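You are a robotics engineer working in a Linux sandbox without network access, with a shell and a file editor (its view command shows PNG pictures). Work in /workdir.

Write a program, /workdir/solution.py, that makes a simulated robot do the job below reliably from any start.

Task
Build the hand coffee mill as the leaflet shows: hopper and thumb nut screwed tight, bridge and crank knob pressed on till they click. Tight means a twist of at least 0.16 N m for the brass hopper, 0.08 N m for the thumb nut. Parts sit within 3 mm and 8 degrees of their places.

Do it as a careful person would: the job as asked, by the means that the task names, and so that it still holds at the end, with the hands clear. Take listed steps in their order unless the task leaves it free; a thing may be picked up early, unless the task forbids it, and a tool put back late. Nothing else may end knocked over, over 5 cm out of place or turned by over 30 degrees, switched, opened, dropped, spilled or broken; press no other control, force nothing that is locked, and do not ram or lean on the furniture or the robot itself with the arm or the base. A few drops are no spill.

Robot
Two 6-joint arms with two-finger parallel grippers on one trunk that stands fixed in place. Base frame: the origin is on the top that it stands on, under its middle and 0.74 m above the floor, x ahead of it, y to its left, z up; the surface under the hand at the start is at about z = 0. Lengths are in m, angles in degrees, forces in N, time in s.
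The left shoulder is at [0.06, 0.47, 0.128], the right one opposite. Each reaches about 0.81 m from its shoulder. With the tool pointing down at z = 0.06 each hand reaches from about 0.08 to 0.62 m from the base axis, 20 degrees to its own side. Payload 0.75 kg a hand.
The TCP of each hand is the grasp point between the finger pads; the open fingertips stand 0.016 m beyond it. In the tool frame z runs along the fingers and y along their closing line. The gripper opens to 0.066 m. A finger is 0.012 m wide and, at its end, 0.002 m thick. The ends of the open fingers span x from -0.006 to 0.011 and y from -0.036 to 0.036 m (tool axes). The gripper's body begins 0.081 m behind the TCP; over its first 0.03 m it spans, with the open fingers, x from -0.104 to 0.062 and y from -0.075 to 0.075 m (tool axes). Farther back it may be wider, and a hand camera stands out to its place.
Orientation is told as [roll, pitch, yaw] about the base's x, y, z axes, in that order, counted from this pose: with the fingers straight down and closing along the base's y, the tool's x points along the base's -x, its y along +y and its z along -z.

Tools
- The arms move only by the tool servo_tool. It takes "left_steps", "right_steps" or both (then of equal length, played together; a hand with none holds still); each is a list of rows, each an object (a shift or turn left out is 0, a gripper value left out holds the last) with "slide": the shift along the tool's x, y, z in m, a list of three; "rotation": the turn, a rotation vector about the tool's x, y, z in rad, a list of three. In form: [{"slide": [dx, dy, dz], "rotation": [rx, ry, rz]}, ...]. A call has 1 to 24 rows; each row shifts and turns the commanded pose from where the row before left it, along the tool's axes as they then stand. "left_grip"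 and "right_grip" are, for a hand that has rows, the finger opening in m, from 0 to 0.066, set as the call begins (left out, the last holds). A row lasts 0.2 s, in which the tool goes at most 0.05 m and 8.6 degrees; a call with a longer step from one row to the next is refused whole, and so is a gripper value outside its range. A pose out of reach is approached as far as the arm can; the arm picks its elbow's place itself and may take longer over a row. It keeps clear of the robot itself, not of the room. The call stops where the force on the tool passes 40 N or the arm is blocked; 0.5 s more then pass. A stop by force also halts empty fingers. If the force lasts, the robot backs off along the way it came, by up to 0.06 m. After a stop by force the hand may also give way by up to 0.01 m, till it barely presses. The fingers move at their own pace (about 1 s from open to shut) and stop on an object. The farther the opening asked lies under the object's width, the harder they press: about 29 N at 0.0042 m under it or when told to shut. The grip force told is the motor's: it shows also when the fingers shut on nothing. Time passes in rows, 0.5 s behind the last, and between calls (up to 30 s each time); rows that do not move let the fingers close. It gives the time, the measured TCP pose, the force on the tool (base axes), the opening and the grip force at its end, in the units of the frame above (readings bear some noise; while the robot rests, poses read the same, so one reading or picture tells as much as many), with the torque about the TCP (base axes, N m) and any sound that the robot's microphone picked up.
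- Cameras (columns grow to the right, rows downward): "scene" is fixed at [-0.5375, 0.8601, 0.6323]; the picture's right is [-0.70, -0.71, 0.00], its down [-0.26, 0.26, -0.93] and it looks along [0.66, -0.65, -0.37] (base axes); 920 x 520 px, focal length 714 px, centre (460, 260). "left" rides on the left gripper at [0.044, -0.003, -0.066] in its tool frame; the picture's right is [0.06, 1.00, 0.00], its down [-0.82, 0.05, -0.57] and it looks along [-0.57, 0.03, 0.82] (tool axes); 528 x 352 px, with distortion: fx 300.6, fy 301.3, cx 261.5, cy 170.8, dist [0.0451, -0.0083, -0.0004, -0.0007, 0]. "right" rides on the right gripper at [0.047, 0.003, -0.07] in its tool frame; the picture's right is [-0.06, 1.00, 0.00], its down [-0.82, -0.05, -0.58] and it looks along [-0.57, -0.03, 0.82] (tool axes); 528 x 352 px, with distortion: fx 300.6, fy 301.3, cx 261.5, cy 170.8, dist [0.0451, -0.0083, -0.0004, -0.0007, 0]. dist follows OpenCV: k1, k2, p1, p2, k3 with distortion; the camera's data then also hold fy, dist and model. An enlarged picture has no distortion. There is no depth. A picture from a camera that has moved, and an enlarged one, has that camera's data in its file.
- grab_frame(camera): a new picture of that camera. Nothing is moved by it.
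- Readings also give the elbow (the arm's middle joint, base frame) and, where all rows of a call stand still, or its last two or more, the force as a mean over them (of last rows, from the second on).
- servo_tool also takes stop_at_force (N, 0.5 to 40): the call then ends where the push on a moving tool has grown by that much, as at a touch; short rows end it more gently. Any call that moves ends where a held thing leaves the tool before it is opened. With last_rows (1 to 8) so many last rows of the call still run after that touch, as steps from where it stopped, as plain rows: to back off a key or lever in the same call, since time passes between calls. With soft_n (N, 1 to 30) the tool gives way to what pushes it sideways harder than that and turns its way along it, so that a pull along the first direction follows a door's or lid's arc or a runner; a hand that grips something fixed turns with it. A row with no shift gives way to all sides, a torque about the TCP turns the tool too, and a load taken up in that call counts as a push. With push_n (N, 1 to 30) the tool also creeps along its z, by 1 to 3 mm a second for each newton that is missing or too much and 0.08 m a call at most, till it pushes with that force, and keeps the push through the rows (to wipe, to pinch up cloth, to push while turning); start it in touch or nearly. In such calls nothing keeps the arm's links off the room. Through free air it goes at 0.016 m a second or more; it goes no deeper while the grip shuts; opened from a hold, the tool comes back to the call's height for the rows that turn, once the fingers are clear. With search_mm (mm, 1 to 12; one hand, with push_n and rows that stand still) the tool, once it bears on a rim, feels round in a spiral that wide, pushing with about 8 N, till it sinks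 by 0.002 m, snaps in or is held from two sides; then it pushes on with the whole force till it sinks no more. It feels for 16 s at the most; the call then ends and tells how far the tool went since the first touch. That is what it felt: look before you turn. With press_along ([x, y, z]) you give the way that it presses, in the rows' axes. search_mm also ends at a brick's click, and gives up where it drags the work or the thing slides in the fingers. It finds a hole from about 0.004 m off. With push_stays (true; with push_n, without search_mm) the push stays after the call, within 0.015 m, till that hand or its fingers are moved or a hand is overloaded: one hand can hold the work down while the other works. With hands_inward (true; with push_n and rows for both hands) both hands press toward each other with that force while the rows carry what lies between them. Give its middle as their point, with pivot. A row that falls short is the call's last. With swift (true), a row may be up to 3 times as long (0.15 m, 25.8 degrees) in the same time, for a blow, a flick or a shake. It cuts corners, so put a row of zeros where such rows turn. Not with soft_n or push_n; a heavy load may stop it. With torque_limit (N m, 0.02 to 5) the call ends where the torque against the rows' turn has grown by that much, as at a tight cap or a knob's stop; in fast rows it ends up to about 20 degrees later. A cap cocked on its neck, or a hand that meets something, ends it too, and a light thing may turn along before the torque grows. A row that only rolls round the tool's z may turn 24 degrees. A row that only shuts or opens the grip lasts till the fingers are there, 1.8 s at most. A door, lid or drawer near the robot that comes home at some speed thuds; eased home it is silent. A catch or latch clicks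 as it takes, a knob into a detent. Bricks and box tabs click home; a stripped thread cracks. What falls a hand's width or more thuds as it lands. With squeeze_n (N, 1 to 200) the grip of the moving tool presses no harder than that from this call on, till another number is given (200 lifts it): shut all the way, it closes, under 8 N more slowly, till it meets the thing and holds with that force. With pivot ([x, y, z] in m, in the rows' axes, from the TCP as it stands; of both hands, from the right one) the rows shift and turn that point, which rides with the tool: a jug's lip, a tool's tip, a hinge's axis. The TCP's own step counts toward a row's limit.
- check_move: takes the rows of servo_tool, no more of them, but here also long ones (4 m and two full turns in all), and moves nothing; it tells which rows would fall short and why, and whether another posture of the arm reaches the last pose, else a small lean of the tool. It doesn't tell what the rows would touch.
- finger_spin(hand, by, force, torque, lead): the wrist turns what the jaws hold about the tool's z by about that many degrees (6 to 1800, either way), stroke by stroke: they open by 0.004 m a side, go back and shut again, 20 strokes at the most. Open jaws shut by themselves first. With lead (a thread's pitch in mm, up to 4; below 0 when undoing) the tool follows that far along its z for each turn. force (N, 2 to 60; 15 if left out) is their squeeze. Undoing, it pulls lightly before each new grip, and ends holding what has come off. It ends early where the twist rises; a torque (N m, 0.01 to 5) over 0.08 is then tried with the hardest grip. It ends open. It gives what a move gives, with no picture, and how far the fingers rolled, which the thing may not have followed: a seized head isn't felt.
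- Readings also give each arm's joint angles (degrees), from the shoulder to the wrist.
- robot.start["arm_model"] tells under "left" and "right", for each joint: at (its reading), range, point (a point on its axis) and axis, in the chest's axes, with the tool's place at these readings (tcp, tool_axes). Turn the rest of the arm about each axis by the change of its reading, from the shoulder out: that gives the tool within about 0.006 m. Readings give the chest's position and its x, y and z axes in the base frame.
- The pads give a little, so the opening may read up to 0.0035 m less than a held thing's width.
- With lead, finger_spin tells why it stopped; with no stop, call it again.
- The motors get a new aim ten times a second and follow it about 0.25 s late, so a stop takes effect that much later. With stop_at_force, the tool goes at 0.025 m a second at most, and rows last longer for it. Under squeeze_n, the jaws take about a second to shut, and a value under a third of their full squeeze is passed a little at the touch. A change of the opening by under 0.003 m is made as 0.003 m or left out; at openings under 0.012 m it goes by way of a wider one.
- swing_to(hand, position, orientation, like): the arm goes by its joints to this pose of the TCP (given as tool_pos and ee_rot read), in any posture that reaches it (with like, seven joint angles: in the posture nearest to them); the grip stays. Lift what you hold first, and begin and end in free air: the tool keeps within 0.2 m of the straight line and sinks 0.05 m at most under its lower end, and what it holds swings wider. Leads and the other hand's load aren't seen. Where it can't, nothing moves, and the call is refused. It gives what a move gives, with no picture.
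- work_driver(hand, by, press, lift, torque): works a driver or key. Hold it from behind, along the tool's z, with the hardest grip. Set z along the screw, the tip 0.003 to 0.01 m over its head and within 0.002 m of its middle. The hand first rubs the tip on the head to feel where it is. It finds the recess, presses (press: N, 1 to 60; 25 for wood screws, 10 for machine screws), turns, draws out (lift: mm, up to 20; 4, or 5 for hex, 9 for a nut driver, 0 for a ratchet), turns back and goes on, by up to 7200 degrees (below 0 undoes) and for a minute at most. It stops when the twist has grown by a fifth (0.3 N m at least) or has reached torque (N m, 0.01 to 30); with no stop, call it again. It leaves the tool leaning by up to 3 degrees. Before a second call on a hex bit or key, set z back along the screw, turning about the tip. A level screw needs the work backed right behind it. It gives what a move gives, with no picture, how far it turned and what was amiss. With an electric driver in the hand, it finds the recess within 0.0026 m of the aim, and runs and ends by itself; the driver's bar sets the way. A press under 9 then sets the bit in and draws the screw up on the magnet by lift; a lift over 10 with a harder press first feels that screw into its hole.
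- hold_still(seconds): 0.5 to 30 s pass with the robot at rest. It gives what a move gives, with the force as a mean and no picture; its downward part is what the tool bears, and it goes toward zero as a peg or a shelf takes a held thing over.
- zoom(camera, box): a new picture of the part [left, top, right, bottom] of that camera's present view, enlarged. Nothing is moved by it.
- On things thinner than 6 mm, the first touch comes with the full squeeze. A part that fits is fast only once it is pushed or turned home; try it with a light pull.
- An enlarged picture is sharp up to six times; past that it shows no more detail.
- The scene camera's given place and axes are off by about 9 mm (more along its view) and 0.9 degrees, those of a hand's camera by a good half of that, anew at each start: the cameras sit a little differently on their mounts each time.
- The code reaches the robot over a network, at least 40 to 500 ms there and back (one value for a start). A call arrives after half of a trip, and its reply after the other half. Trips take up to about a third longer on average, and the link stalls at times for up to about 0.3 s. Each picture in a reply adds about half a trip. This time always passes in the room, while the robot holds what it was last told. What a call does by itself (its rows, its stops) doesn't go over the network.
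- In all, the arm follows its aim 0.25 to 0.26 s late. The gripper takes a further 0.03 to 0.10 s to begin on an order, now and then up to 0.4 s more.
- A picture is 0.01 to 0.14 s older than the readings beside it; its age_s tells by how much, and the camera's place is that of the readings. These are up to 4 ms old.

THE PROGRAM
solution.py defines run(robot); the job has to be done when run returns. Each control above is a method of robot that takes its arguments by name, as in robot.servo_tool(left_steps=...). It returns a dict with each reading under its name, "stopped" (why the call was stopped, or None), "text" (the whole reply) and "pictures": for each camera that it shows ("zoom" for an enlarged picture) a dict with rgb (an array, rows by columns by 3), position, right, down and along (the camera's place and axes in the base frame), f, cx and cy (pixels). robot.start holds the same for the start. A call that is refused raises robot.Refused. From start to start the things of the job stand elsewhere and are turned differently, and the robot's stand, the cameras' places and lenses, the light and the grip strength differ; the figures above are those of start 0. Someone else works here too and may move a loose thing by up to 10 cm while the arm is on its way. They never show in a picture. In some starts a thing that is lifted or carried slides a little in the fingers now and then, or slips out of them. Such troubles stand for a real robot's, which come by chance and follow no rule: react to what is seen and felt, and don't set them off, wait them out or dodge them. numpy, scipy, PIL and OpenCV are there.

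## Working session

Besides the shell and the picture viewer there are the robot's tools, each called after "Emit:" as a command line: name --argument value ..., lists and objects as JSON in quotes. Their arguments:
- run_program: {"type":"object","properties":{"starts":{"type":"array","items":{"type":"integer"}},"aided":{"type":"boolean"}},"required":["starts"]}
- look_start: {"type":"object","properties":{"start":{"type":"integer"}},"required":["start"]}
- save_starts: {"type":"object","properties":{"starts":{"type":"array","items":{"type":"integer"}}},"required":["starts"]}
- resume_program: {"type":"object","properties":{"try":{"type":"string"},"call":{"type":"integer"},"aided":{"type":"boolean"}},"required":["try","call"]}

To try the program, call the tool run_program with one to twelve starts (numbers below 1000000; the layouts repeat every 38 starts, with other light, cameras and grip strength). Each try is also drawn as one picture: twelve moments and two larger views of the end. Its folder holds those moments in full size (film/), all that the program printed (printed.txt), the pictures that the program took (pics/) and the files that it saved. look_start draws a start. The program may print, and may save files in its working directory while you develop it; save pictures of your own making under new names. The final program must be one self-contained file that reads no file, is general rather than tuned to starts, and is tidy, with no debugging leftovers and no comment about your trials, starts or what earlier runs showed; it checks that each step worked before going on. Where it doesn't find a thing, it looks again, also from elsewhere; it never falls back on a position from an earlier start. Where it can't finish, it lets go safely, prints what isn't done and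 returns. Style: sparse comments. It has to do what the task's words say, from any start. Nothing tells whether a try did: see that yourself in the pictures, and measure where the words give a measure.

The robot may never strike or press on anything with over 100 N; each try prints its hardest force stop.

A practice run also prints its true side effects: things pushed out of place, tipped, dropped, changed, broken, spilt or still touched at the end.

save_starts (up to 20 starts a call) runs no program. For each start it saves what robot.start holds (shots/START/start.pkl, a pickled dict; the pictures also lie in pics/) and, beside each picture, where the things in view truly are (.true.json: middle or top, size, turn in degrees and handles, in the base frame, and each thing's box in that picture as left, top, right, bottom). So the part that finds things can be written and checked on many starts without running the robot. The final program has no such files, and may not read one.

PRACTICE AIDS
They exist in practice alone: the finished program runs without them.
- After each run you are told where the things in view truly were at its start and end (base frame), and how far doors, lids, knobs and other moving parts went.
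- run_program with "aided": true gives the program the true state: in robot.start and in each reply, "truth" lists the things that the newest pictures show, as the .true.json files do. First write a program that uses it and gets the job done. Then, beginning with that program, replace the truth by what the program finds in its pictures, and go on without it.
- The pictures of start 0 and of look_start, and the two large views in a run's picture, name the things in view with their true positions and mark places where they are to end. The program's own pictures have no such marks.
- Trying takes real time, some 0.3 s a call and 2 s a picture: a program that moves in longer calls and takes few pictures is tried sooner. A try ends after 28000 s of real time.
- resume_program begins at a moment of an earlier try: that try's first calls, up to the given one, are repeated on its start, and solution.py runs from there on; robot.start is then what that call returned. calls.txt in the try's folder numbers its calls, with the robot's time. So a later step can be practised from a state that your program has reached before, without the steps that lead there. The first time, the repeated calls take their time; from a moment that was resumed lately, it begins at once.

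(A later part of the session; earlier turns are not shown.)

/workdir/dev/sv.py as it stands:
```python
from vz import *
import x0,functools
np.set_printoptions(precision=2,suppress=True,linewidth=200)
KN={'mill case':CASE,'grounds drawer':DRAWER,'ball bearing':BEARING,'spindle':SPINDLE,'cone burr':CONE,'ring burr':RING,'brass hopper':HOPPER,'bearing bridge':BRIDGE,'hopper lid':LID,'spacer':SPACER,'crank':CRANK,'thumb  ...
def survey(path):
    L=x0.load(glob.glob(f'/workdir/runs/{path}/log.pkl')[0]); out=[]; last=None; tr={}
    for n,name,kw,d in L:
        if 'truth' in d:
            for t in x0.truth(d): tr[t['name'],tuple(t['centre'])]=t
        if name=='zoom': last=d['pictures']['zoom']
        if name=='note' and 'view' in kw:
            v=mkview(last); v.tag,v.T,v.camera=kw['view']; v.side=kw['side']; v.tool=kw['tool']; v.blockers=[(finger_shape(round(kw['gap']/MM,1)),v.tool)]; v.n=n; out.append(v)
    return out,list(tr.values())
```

```bash
cd /workdir; cat dev/h.py dev/build.py dev/lay.py dev/t10.py dev/o.sh
```

```text
import pickle,glob,time,traceback,builtins
U=np.r_[[MM]*3,[DEG]*3]
_out=None; _robot=None
def fmt(a):
    if isinstance(a,(float,np.floating)): return f'{a:.3f}' if abs(a)<0.25 and a else f'{a:.2f}' if abs(a)<3 else f'{a:.1f}'
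    if isinstance(a,np.ndarray): return '['+' '.join(f'{x:.1f}' if abs(a).max()>1.3 else f'{x:.2f}' for x in a.ravel())+']' if a.size else '[]'
    if isinstance(a,tuple): return '('+' '.join(map(fmt,a))+')'
    return str(a)
def say(*a):
    global _out
    _out=_out or open('out.txt','w'); _out.write(' '.join(map(fmt,a))+'\n'); _out.flush()
def print(*a):
    say('!!',_robot.n,*a); builtins.print(*a)
def note(name,view,fit,was=None,tag='see'):
    _robot.note(view=(name,fit.T,view.camera),q=view.q,side=view.arm.side,gap=view.arm.gap,tool=view.tool,tag=tag,was=was,score=fit.score,held=view.arm.held and (view.arm.held.kind.name,view.arm.held.T))
    say(f' {tag}#{_robot.n}',name,round(fit.score,2),fit.count or '',gap_to(was,fit.T)/U if was is not None else '')
KINDS_BY={k.name:k for k in list(globals().values()) if isinstance(k,Kind)}
class Pk(pickle.Pickler):
    def persistent_id(s,o):
        if isinstance(o,Kind): return ('kind',o.name)
        if isinstance(o,Log): return ('robot',)
        if isinstance(o,type) and globals().get(o.__name__) is o and o.__module__==__name__: return ('class',o.__name__)
def restore(robot,path):
    class Up(pickle.Unpickler):
        def persistent_load(s,p): return KINDS_BY[p[1]] if p[0]=='kind' else robot if p[0]=='robot' else globals()[p[1]]
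    b,n=Up(open(path,'rb')).load(); robot.n=n
    return b
def tell():
    if 'truth' not in _robot.start: return
    seen=[t for t in truth(_robot.r.grab_frame(camera='scene'))]; _robot.n+=1
    c=[t for t in seen if t['name']=='mill case']
    if c: say('TRUE',' | '.join(f"{t['name'].split()[-1]} {fmt(np.round((np.array(t['centre'])-(c[0]['centre'] if t is not c[0] else 0))[:2]*1000))} y{t['yaw']:.0f} t{t['tilt']} z{t['foot_top_z'][0]*1000:.0f}..{t['foot_top_z'][1]*1000:.0f}" for t in seen if norm((np.array(t['centre'])-c[0]['centre'])[:2])<0.1))
def run(robot):
    global _robot
    _robot=robot=Log(robot); t0=time.time()
    mill=restore(robot,f'/workdir/runs/{RESUME[0]}/ck_{RESUME[1]}.pkl') if RESUME else Mill(robot)
    troubles=(Trouble,robot.Refused); steps=mill.steps()
    for number,(name,step) in enumerate(steps):
        if RESUME and number<RESUME[1]: continue
        if number>LAST: break
        Pk(open(f'ck_{number}.pkl','wb')).dump((mill,robot.n)); say('=====',number,name,'call',robot.n,'t',round(time.time()-t0))
        try: ok=mill.attempt(step,troubles)
        except Exception: say(traceback.format_exc()); raise
        if number>1: tell()
        if not ok:
            print('Not done from',name); mill.attempt(mill.clear_hands,troubles); return
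    print('The mill is built.' if LAST>15 else 'stopped as asked',robot.n,round(time.time()-t0))
"""build.py final | build.py [LAST step] [run folder, first step]"""
import glob,sys
src=''.join(open(f).read() for f in sorted(glob.glob('/workdir/src/p*.py')))
a=sys.argv[1:]
if a==['final']: src=''.join(l for l in src.splitlines(True) if not l.rstrip().endswith('#D'))
else:
    src+='\n\nimport sys; sys.path.insert(0,"/workdir/dev")\nfrom x0 import Log,truth\nLAST=%s; RESUME=%r\n'%(a[0] if a else 99,(a[1],int(a[2])) if len(a)>2 else None)+open('/workdir/dev/h.py').read()
    if len(a)>2: print([l for l in open(f'/workdir/runs/{a[1]}/out.txt') if l.startswith(f'===== {a[2]} ')])
open('/workdir/solution.py','w').write(src.rstrip()+'\n')
compile(src,'solution.py','exec')
from sv import *
import json,pickle
U=np.r_[[MM]*3,[DEG]*3]
class Fake:
    def __init__(s,n): s.start=pickle.load(open(f'/workdir/shots/{n}/start.pkl','rb'))
def truths(n):
    seen={}
    for c in ['scene','left','right']:
        for t in json.load(open(f'/workdir/shots/{n}/pics/000_{c}.true.json'))['things']: seen[(t['name'],tuple(t['centre']))]=t
    return list(seen.values())
def layout(n):
    m=Mill(Fake(n)); m.unseen={}
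    for t in truths(n):
        c=np.array(t['centre'])
        if t['name']=='mill case': m.case=Thing(CASE,pose(c*(1,1,0),EZ*t['yaw']*DEG))
        elif 'board' in t['name']:
            b=Thing(BURR_BOARD if 'burr' in t['name'] else CRANK_BOARD,pose(c*(1,1,0),EZ*(t['yaw']+90)*DEG)); m.boards.append(b)
            if b.kind is BURR_BOARD: m.fixed.append(Thing(HOLDER,b.T@HOLDER_PLACE))
        elif t['name'] in KN:
            k=KN[t['name']]; m.loose.append(Thing(k,pose(c,EZ*t['yaw']*DEG)@pose(-k.middle)))
    return m
from lay import *
import time,sys
def prep(n):
    m=layout(n); m.case.T=SITE.copy(); m.fixed.append(Thing(LEAFLET,pose((0.52,-0.28,0))@LEAFLET_SLOPE))
    for arm in m.arms:
        arm.q=arm.solve(pose((0.33,0.39*arm.sign,0.26),hand_turn(-0.3*arm.sign))); arm.parked=True
    return m
if __name__=='__main__':
  for n in range(38):
    for t in truths(n):
        if t['tilt']>60:
            m=prep(n); k=KN[t['name']]; c=np.array(t['centre']); th=min((x for x in m.loose if x.kind is k),key=lambda x:norm(x.middle-c)); arm=m.arm_for(k); out=[]; t0=time.time()
            for yaw in range(0,360,90):
                R=rot(EZ*yaw*DEG)@(rot(EY*3.5*DEG)@rot(EX*90*DEG) if k is CRANK else rot(EY*90*DEG)); th.T=pose(c,R)@pose(-k.middle); m.rested(th)
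                if k is CRANK: th.T[2,3]=0.0102
                o=''; T0=th.T
                for rep in range(3):
                    g=m.plan_move(arm,th,(0,1,-1))
                    if g is None: o+='--'; break
                    m.loose.remove(th); T=m.place_for(arm,Thing(k,inv(g.T))); m.loose.append(th)
                    o+=f"[{g.cost:.0f} p{np.arccos(-(th.T@g.T)[2,2])/DEG:.0f} l{np.arccos(-(T@g.T)[2,2])/DEG:.0f} t{tilt_of(T)/DEG:.0f}]"
                    if tilt_of(T)<0.1: break
                    th.T=T
                out.append(o)
            print(n,k.name,c,t['yaw'],' '.join(out),round(time.time()-t0))
#!/bin/bash
# o.sh RUNFOLDER FROMSTEP TOSTEP [grep -v pattern]
awk -v a=$2 -v b=$3 '/^=====/{s=$2} s>=a&&s<=b' /workdir/runs/$1/out.txt | grep -v "${4:-^$}" | awk '{ if ($0 ~ /^ / || $0 ~ /^(at grip|gap|over|gate|down|push|pressed|drawer|slide)/) printf " |%s", $0; else printf "\n%s", $0 } END {print ""}' | sed 's/  */ /g; s/-0\.0\([] ]\)/0\1/g' | cut -c1-${W:-900}
```

```bash
cd /workdir; W=700 dev/o.sh 042_start44 14 14 | head -60; cd dev; python3 notes.py 042_start44 -n 761 763 769 771 778 -s 0.7 -c 3
```

```text
===== 14 the thumb nut call 726 t 1531 | see#729 mill 0.65 450 [0.40 1.17 -0.58 -0.06 0.20 -0.05] | built#730 crank 0.75 153 [0.2 -1.1 0.3 -5.7 1.7 -3.2] | see#738 thumb nut 0.83 | nut end 0.43 0.46 | see#740 thumb nut 0.73 | nut end -0.45 0.57
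examined thumb nut 0.73 0.35 2 thumb nut [522.1 -247.2 10.3] 89.7
grip thumb nut inf False
grip thumb nut 137.6 (110.0 0.036 [22.4 20.8 101.3 11.1 34.8 21.1]) | see#744 thumb nut 0.66 85 [-0.82 0.59 -0.28 -0.01 -0.72 0.54] |at grip [-0.31 0.99 -0.46] |gap 22.4 | held#754 thumb nut 0.67 63 [0.45 0.53 -1.26 -0.05 0.17 0.29]
grip thumb nut 42.3 (35.0 0.036 [47.7 39.8 84.4 30.5 105.4 -151.8])
grip thumb nut inf False
grip thumb nut inf False
grip thumb nut inf False
grip thumb nut 43.3 (35.0 0.036 [98.8 19.0 124.4 -54.6 71.5 142.5])
grip thumb nut 50.6 (35.0 0.036 [95.1 3.5 152.1 -97.3 47.9 150.7])
grip thumb nut 63.9 (55.0 0.036 [47.2 -4.9 146.5 73.2 30.1 96.7])
grip thumb nut 44.9 (35.0 0.036 [31.7 10.1 140.8 79.9 57.8 -144.4])
grip thumb nut 43.0 (35.0 0.036 [36.0 25.8 111.5 49.7 82.2 -142.6])
grip thumb nut 58.6 (55.0 0.036 [62.9 17.4 114.1 40.4 70.3 23.6])
grip thumb nut inf False
grip thumb nut inf False
grip thumb nut inf False
grip thumb nut 58.7 (55.0 0.036 [111.8 11.6 123.6 -42.1 60.8 -28.8])
grip thumb nut 44.2 (35.0 0.036 [120.3 11.6 138.0 -70.8 59.7 144.1])
grip thumb nut 42.0 (35.0 0.036 [39.1 40.7 80.6 24.2 111.1 -157.5])
grip thumb nut 45.5 (35.0 0.036 [49.7 46.5 70.2 8.2 120.7 167.9])
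grip thumb nut 51.4 (45.0 0.036 [62.1 37.2 81.7 -10.5 107.4 143.3]) | see#761 thumb nut 0.54 | nut end 0.40 0.050 | see#763 thumb nut 0.37 | nut end 0.94 -0.30
examined thumb nut 0.30
try thumb nut 0.60 [255.7 -198.3 6.7] | see#769 thumb nut 0.56 | nut end 0.41 0.020 | see#771 thumb nut 0.36 | nut end 0.40 -0.28
examined thumb nut 0.31
try thumb nut 0.52 [253.3 -197.8 13.4] | see#778 thumb nut 0.36 | nut end 0.35 -0.010 | see#780 thumb nut 0.31 | nut end 0.72 0.100
examined thumb nut 0.27
try thumb nut 0.56 [256.2 -197.5 14.1] | see#787 thumb nut 0.29 | nut end 0.36 -0.010
examined thumb nut 0.30
try thumb nut 0.52 [257.8 -199.0 10.5] | see#793 thumb nut 0.33 | nut end 0.88 0.030 | see#795 thumb nut 0.33 | nut end 0.78 -0.030
examined thumb nut 0.30
try thumb nut 0.53 [252.8 -201.3 14.5] | see#802 thumb nut 0.30 | nut end 0.38 -0.020 | see#804 thumb nut 0.34 | nut end 0.78 -0.31
examined thumb nut 0.26
!! 892 Trouble: the thumb nut is not to be found. | see#895 mill 0.67 454 [-0.26 -0.34 0.13 -0.05 -0.00 0.05] | built#896 crank 0.76 148 [0.3 -0.7 -0.2 -1.0 0.7 -2.7]
try thumb nut 0.53 [257.2 -198.8 9.2] | see#908 thumb nut 0.30 | nut end 0.83 0.020 | see#910 thumb nut 0.33 | nut end 0.75 -0.190
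examined thumb nut 0.27
try thumb nut 0.54 [258.1 -194.5 4.2] | see#917 thumb nut 0.46 | nut end 0.38 -0.29 | see#919 thumb nut 0.35 | nut end 0.40 -0.38
examined thumb nut 0.31
try thumb nut 0.53 [254.1 -198.1 20.1] | see#926 thumb nut 0.51 | nut end 0.40 0.070 | see#928 thumb nut 0.39 | nut end 0.92 -0.28
examined thumb nut 0.31
try thumb nut 0.63 [256.2 -198.1 5.0] | see#934 thumb nut 0.48 | nut end 0.92 -0.26 | see#936 thumb nut 0.37 | nut end 0.93 -0.100
examined thumb nut 0.29
!! 1004 Trouble: the left arm has no free way.
!! 1005 Trouble: the left arm has no free way.
!! 1006 Trouble: the left arm has no free way.
TRUE case [189.0 2.0] y90 t0 z0..90 | spindle [0.00 0.00] y-154 t0 z59..188 | burr [0.00 0.00] y-148 t0 z86..106 | burr [0.00 -1.00] y129 t0 z80..106 | lid [-1.00 -1.00] y-32 t0 z151..162 | spacer [0.00 -1.00] y131 t0 z161..170 | crank [2.0 39.0] y86 t7 z160..197 | hopper [0.00 0.00] y169 t0 z80..142 | bridge [0.00 0.00] y11 t0 z137..151
!! 1008 Not done from the thumb nut
5
```

```bash
cd /workdir; W=700 dev/o.sh 042_start62 13 14 | head -30; cat dev/sv.py | head -30; cat src/p6a_find.py | sed -n 95,256p
```

```text
===== 13 the crank call 654 t 1313 | see#656 crank 0.85 | see#658 crank 0.68 
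examined crank 0.68 0.48 2 crank [313.5 -164.1 22.5] 0.98
grip crank 8.1 (0.00 0.022 [54.2 14.2 104.8 -4.8 61.3 63.0]) | see#660 crank 0.68 167 [-0.22 0.32 1.08 0.09 0.16 0.08] |at grip [-0.69 -0.88 0.87] |gap 10.9 | held#669 crank 0.71 147 [0.03 -0.24 0.25 -0.51 0.32 0.02] | see#672 mill 0.72 73 [0.59 -0.80 0.37 -0.13 -0.11 0.22] | held#673 crank 0.70 145 [-0.07 -0.05 -0.41 -1.14 0.54 -0.03] | built#674 spindle 0.65 36 [0.99 0.54 0.03 0.03 -0.25 -0.00] |over 0.189 [0.9 -1.4 3.5 -0.3 0.0 -0.4] |gate 0.189 0 -3.9 |over 0.178 [-0.6 0.4 1.7 0 -0.1 0.1] |gate 0.178 0 -3.3 |over 0.178 [-8.5 -1.8 3.9 0.3 -0.1 20.2] |gate 0.178 1 -1.18 |over 0.178 [9.8 0 2.2 0.2 -0.2 -20.3] |gate 0.178 2 -2.21 |over 0.178 [-3.4 -0.6 3.5 0.2 -0.2 9.9] |gate 0.178 3 -1.30 |
TRUE case [192.0 1.0] y96 t0 z0..90 | drawer [16.0 2.0] y96 t0 z14..54 | bearing [0.00 1.00] y-56 t1 z147..155 | spindle [0.00 1.00] y-145 t1 z59..188 | burr [0.00 0.00] y7 t1 z86..106 | burr [0.00 0.00] y-138 t0 z80..106 | lid [0.00 0.00] y37 t0 z150..161 | spacer [0.00 1.00] y17 t0 z161..170 | crank [-4.0 40.0] y95 t7 z160..198 | hopper [0.00 0.00] y-41 t0 z80..142 | bridge [0.00 0.00] y-93 t0 z136..150
===== 14 the thumb nut call 716 t 1507 | see#719 mill 0.67 459 [1.28 -0.44 0.22 -0.10 0.03 -0.03] | built#720 crank 0.76 155 [0.3 -0.9 0.8 -8.0 1.4 -1.8]
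!! 720 Trouble: the left arm has no free way. | see#723 mill 0.65 453 [-0.16 0.29 -0.08 0.05 -0.04 0.01] | built#724 crank 0.76 155 [0.02 0.01 -0.05 -0.05 -0.20 0.02]
!! 724 Trouble: the left arm has no free way. | see#727 mill 0.65 454 [-0.08 -0.25 -0.01 0.01 0.02 -0.05] | built#728 crank 0.78 156 [-0.04 0.19 0.19 0.15 -0.02 0.07]
!! 728 Trouble: the left arm has no free way. | see#731 mill 0.66 454 [0.00 0.26 0.10 -0.01 -0.02 0.02] | built#732 crank 0.77 156 [-0.02 -0.06 -0.00 -0.09 -0.03 -0.04]
!! 732 Trouble: the left arm has no free way.
TRUE case [192.0 1.0] y96 t0 z0..90 | drawer [16.0 2.0] y96 t0 z14..54 | bearing [0.00 1.00] y-56 t1 z147..155 | spindle [0.00 1.00] y-145 t1 z59..188 | burr [0.00 0.00] y7 t1 z86..106 | burr [0.00 0.00] y-138 t0 z80..106 | lid [0.00 0.00] y37 t0 z150..161 | spacer [0.00 1.00] y17 t0 z161..170 | crank [-4.0 40.0] y95 t7 z160..198 | hopper [0.00 0.00] y-41 t0 z80..142 | bridge [0.00 0.00] y-93 t0 z136..150
!! 734 Not done from the thumb nut
from vz import *
import x0,functools
np.set_printoptions(precision=2,suppress=True,linewidth=200)
KN={'mill case':CASE,'grounds drawer':DRAWER,'ball bearing':BEARING,'spindle':SPINDLE,'cone burr':CONE,'ring burr':RING,'brass hopper':HOPPER,'bearing bridge':BRIDGE,'hopper lid':LID,'spacer':SPACER,'crank':CRANK,'thumb nut':NUT,'crank knob':KNOB}
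def survey(path):
    L=x0.load(glob.glob(f'/workdir/runs/{path}/log.pkl')[0]); out=[]; last=None; tr={}
    for n,name,kw,d in L:
        if 'truth' in d:
            for t in x0.truth(d): tr[t['name'],tuple(t['centre'])]=t
        if name=='zoom': last=d['pictures']['zoom']
        if name=='note' and 'view' in kw:
            v=mkview(last); v.tag,v.T,v.camera=kw['view']; v.side=kw['side']; v.tool=kw['tool']; v.blockers=[(finger_shape(round(kw['gap']/MM,1)),v.tool)]; v.n=n; out.append(v)
    return out,list(tr.values())
        contrast = np.nan_to_num(np.clip(grey[a[..., 0], a[..., 1]] - grey[b[..., 0], b[..., 1]], -0.25, 0.25)).mean(1)
        found.append((contrast.max(), pose((*middles[contrast.argmax()], 0), EZ * yaw)))
    return max(found, key=lambda item: item[0])


def find_board(views, kind, side):
    shape = kind.shape
    inward = np.cross(EZ, shape.tangents)[::2, :2]
    contrast, T = find_patch(views, shape.points[::2, :2], inward, (0.24, 0.48), sorted((0.17 * side, 0.4 * side)))
    return Thing(kind, refine(views, shape, T, FLAT, (), WIDE).T) if contrast > 0.08 else None


def find_leaflet(views, beyond):
    foot = np.c_[np.zeros(40), np.linspace(-0.2, 0.2, 40)]
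    contrast, T = find_patch(views, foot, EX[:2], (beyond, 0.62), (-0.28, -0.279))
    return Thing(LEAFLET, T @ LEAFLET_SLOPE) if contrast > 0.05 else None


def spots(view):
    """Places on the table round which edges run in more than one direction."""
    cos2, sin2 = (a[SLIDE + 2:-SLIDE - 2, SLIDE + 2:-SLIDE - 2] for a in view.grain(2))
    size = np.hypot(cos2, sin2)
    cos2, sin2, size = (cv2.GaussianBlur(a * size ** 6, (0, 0), 6) for a in (cos2, sin2, size))
    busy = size - np.hypot(cos2, sin2)
    rows, cols = np.nonzero((busy >= cv2.dilate(busy, np.ones((21, 21)))) & (busy > 0.025))
    return view.at_height(2 * np.c_[cols, rows] + 0.5, 0.012)


def stances(kind, rolls):
    """The ways a part may stand, lean or lie, with its middle over the origin."""
    for roll in rolls:
        if kind.round and roll < 0:
            continue
        step = 360 if kind.round and roll % 180 == 0 else 30 if kind.size < 0.095 else 8
        for yaw in range(0, 360, step):
            turn = rot(EZ * yaw * DEG) @ rot(EX * roll * DEG)
            yield pose((0, 0, 0.006 - ((kind.shape.corners - kind.middle) @ turn[2]).min()), turn) @ pose(-kind.middle)


def likeness(view, kind, T):
    """Whether the part's colour shows inside its outline, times the share of it that is in view."""
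    points = apply(T, kind.shape.points[::3])
    middle = points.mean(0)
    share = painted(view, np.vstack([middle + (points - middle) * k for k in (0.92, 0.72)]), kind.paint).mean()
    return unhidden(view, points).mean() * min(0.55 + 2.5 * share, 1)


def evidence(view, shape, T, blockers=()):
    """How well clear edges bear out the outline on all its sides, and above all its weighty edges."""
    _, pixels, normals, weights, _ = outline(view, shape, T, blockers)
    if len(pixels) < 12:
        return 0.0
    miss, clear = nearest_edges(view, pixels, normals, 1.5)
    hits = clear ** 3 * np.exp(-0.5 * (miss / 1.3) ** 2)
    x, y = (pixels - pixels.mean(0)).T
    sides = np.where(weights > 1, -1, ((np.arctan2(y, x) + np.pi) / (np.pi / 4)).astype(int))
    shares = [np.average(hits[sides == side], weights=weights[sides == side]) for side in set(sides)]
    return float(np.exp(np.average(np.log(np.add(shares, 0.03)), weights=[3 if side < 0 else 1 for side in set(sides)])))


def rating_of(view, kind, T, blockers):
    return evidence(view, kind.shape, T, blockers) * likeness(view, kind, T)


def hole_down(view, T):
    """The nut's pose with its hole at the foot, and whether an end of it is in view."""
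    way = unit(apply(inv(T), view.eye) - NUT.middle)[2]
    ring = np.array([level(a) for a in np.arange(24) * np.pi / 12])
    inner, outer = (brightness(view, apply(T, np.vstack([ring * r * MM for r in radii]) + EZ * NUT.height * (way > 0)))
                    for radii in ((1, 2, 3), (6.5, 8, 9.5)))
    darker = np.percentile(outer, 30) - np.percentile(inner, 15)
    say('  nut end', round(way, 2), round(darker, 2))  #D
    if abs(way) > 0.35 and (darker > 0.3) == (way > 0):
        T = T @ pose(EZ * NUT.height, EX * np.pi)
    return T, abs(way) > 0.35


def knob_in_front(view, T):
    """The drawer's pose with its knob at the end that shows brass, and whether one does."""
    knob = np.array(list(product((-4, 0, 4), (-61, -59, -57), (17, 20, 23)))) * MM
    ends = [T, T @ pose(turn=EZ * np.pi)]
    shares = [np.mean(painted(view, apply(end, knob), BRASS) & unhidden(view, apply(end, knob))) for end in ends]
    say('  knob ends', np.array(shares))  #D
    return ends[int(shares[1] > shares[0])], abs(shares[1] - shares[0]) > 0.3


def right_way_round(views, kind, T):
    """Settles which end is which, where the outline does not tell; also whether that could be done."""
    test = {NUT: hole_down, DRAWER: knob_in_front}.get(kind)
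    for view in views if test else ():
        T, sure = test(view, T)
        if sure:
            return T, True
    return T, not test


def tidied(kind, T):
    """The same pose, with a tilt too small to measure left out and a round part's y axis level."""
    if kind in (BEARING, SPACER) and T[2, 2] < 0:
        T = T @ pose(EZ * kind.height, EX * np.pi)
    tilt, middle = tilt_of(T), apply(T, kind.middle)
    if tilt * kind.size < 3 * MM:
        turn = rot(EZ * heading(T[:3, 0]))
    else:
        turn = rot(EZ * heading(T[:3, 2])) @ rot(EY * tilt) if kind.round else T[:3, :3]
    return pose(middle, turn) @ pose(-kind.middle)


def best_fits(kind, searches, rolls, blockers, keep=8):
    """The likeliest poses of a part round the given (view, place, reach), each with its rating."""
    found = []
    for view, place, reach in searches:
        pixels = reach * view.f / norm(place - view.eye)
        found += [(score, view, there) for T in stances(kind, rolls)
                  for score, there in slide_search(view, kind.shape, shifted(T, place), pixels, keep=1, same_height=True)]
    found = sorted(found, key=lambda item: -item[0])[:40 * keep]
    found.sort(key=lambda item: -item[0] * likeness(item[1], kind, item[2]))
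    rated, tried = [], []
    for _, view, T in found:
        middle = apply(T, kind.middle)
        if len(tried) < keep * min(len(searches), 3) and sum(norm(middle - other) < 0.03 for other in tried) < keep:
            tried.append(middle)
            T = refine([view], kind.shape, T, FREE, blockers, WIDE).T
            rated.append((rating_of(view, kind, T, blockers), T))
    return sorted(rated, key=lambda item: -item[0])


def guesses(view, kind, place, reach, blockers):
    """A few unlike poses that a close picture allows. The crank's bar looks alike from all sides, so it is also rolled round."""
    rated, unlike = best_fits(kind, [(view, place, reach)], ROLLS, blockers), []
    if rated and kind is CRANK and rated[0][0] > 0.3:
        bar = pose((0.0375, 0, 0.0035))
        for end, roll in product((0, np.pi), np.arange(0, 360, 15) * DEG):
            start = rated[0][1] @ bar @ pose(turn=EZ * end) @ pose(turn=EX * roll) @ inv(bar)
            T = refine([view], kind.shape, start, FREE, blockers, WIDE[2:]).T
            rated.append((rating_of(view, kind, T, blockers), T))
    for rating, T in sorted(rated, key=lambda item: -item[0]):
        if all(norm(T[:3, 2] - other[:3, 2]) > 0.15 or norm(gap_to(T, other)[:3]) > 5 * MM for _, other in unlike):
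            unlike.append((rating, T))
    return unlike[:10 if kind is CRANK else 4]


def agreed(views, kind, T, eye, blockers):
    """The mean rating and the pose, near one that was seen from the eye, that suits several pictures."""
    ray = unit(apply(T, kind.middle) - eye)
    fits = [refine(views, kind.shape, shifted(T, ray * depth * MM), FREE, blockers, WIDE) for depth in (-7, 0, 7)]
    T = max(fits, key=lambda fit: fit.score).T
    own = [refine([view], kind.shape, T, stiffness(0.3 * MM, 0.3 * DEG), blockers, WIDE[4:]).T for view in views]
    return float(np.mean([rating_of(view, kind, there, blockers) for view, there in zip(views, own)])), T


def find_part(views, kind, rolls, space):
    """Searches the busy spots that no other thing explains."""
    reach, searches = min(0.45 * kind.size, 0.045) + 0.008, []
    for view in views:
        places, done = spots(view), []
        for place in places[unhidden(view, places)]:
            sight = place + np.arange(0, 0.4, 0.015)[:, None] * (view.eye - place)
            if space.distances(sight).min() > 4 * MM and all(norm(place - other) > 0.5 * reach for other in done):
                done.append(place)
                searches.append((view, place * (1, 1, 0), reach))
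    return best_fits(kind, searches, rolls, ())
```

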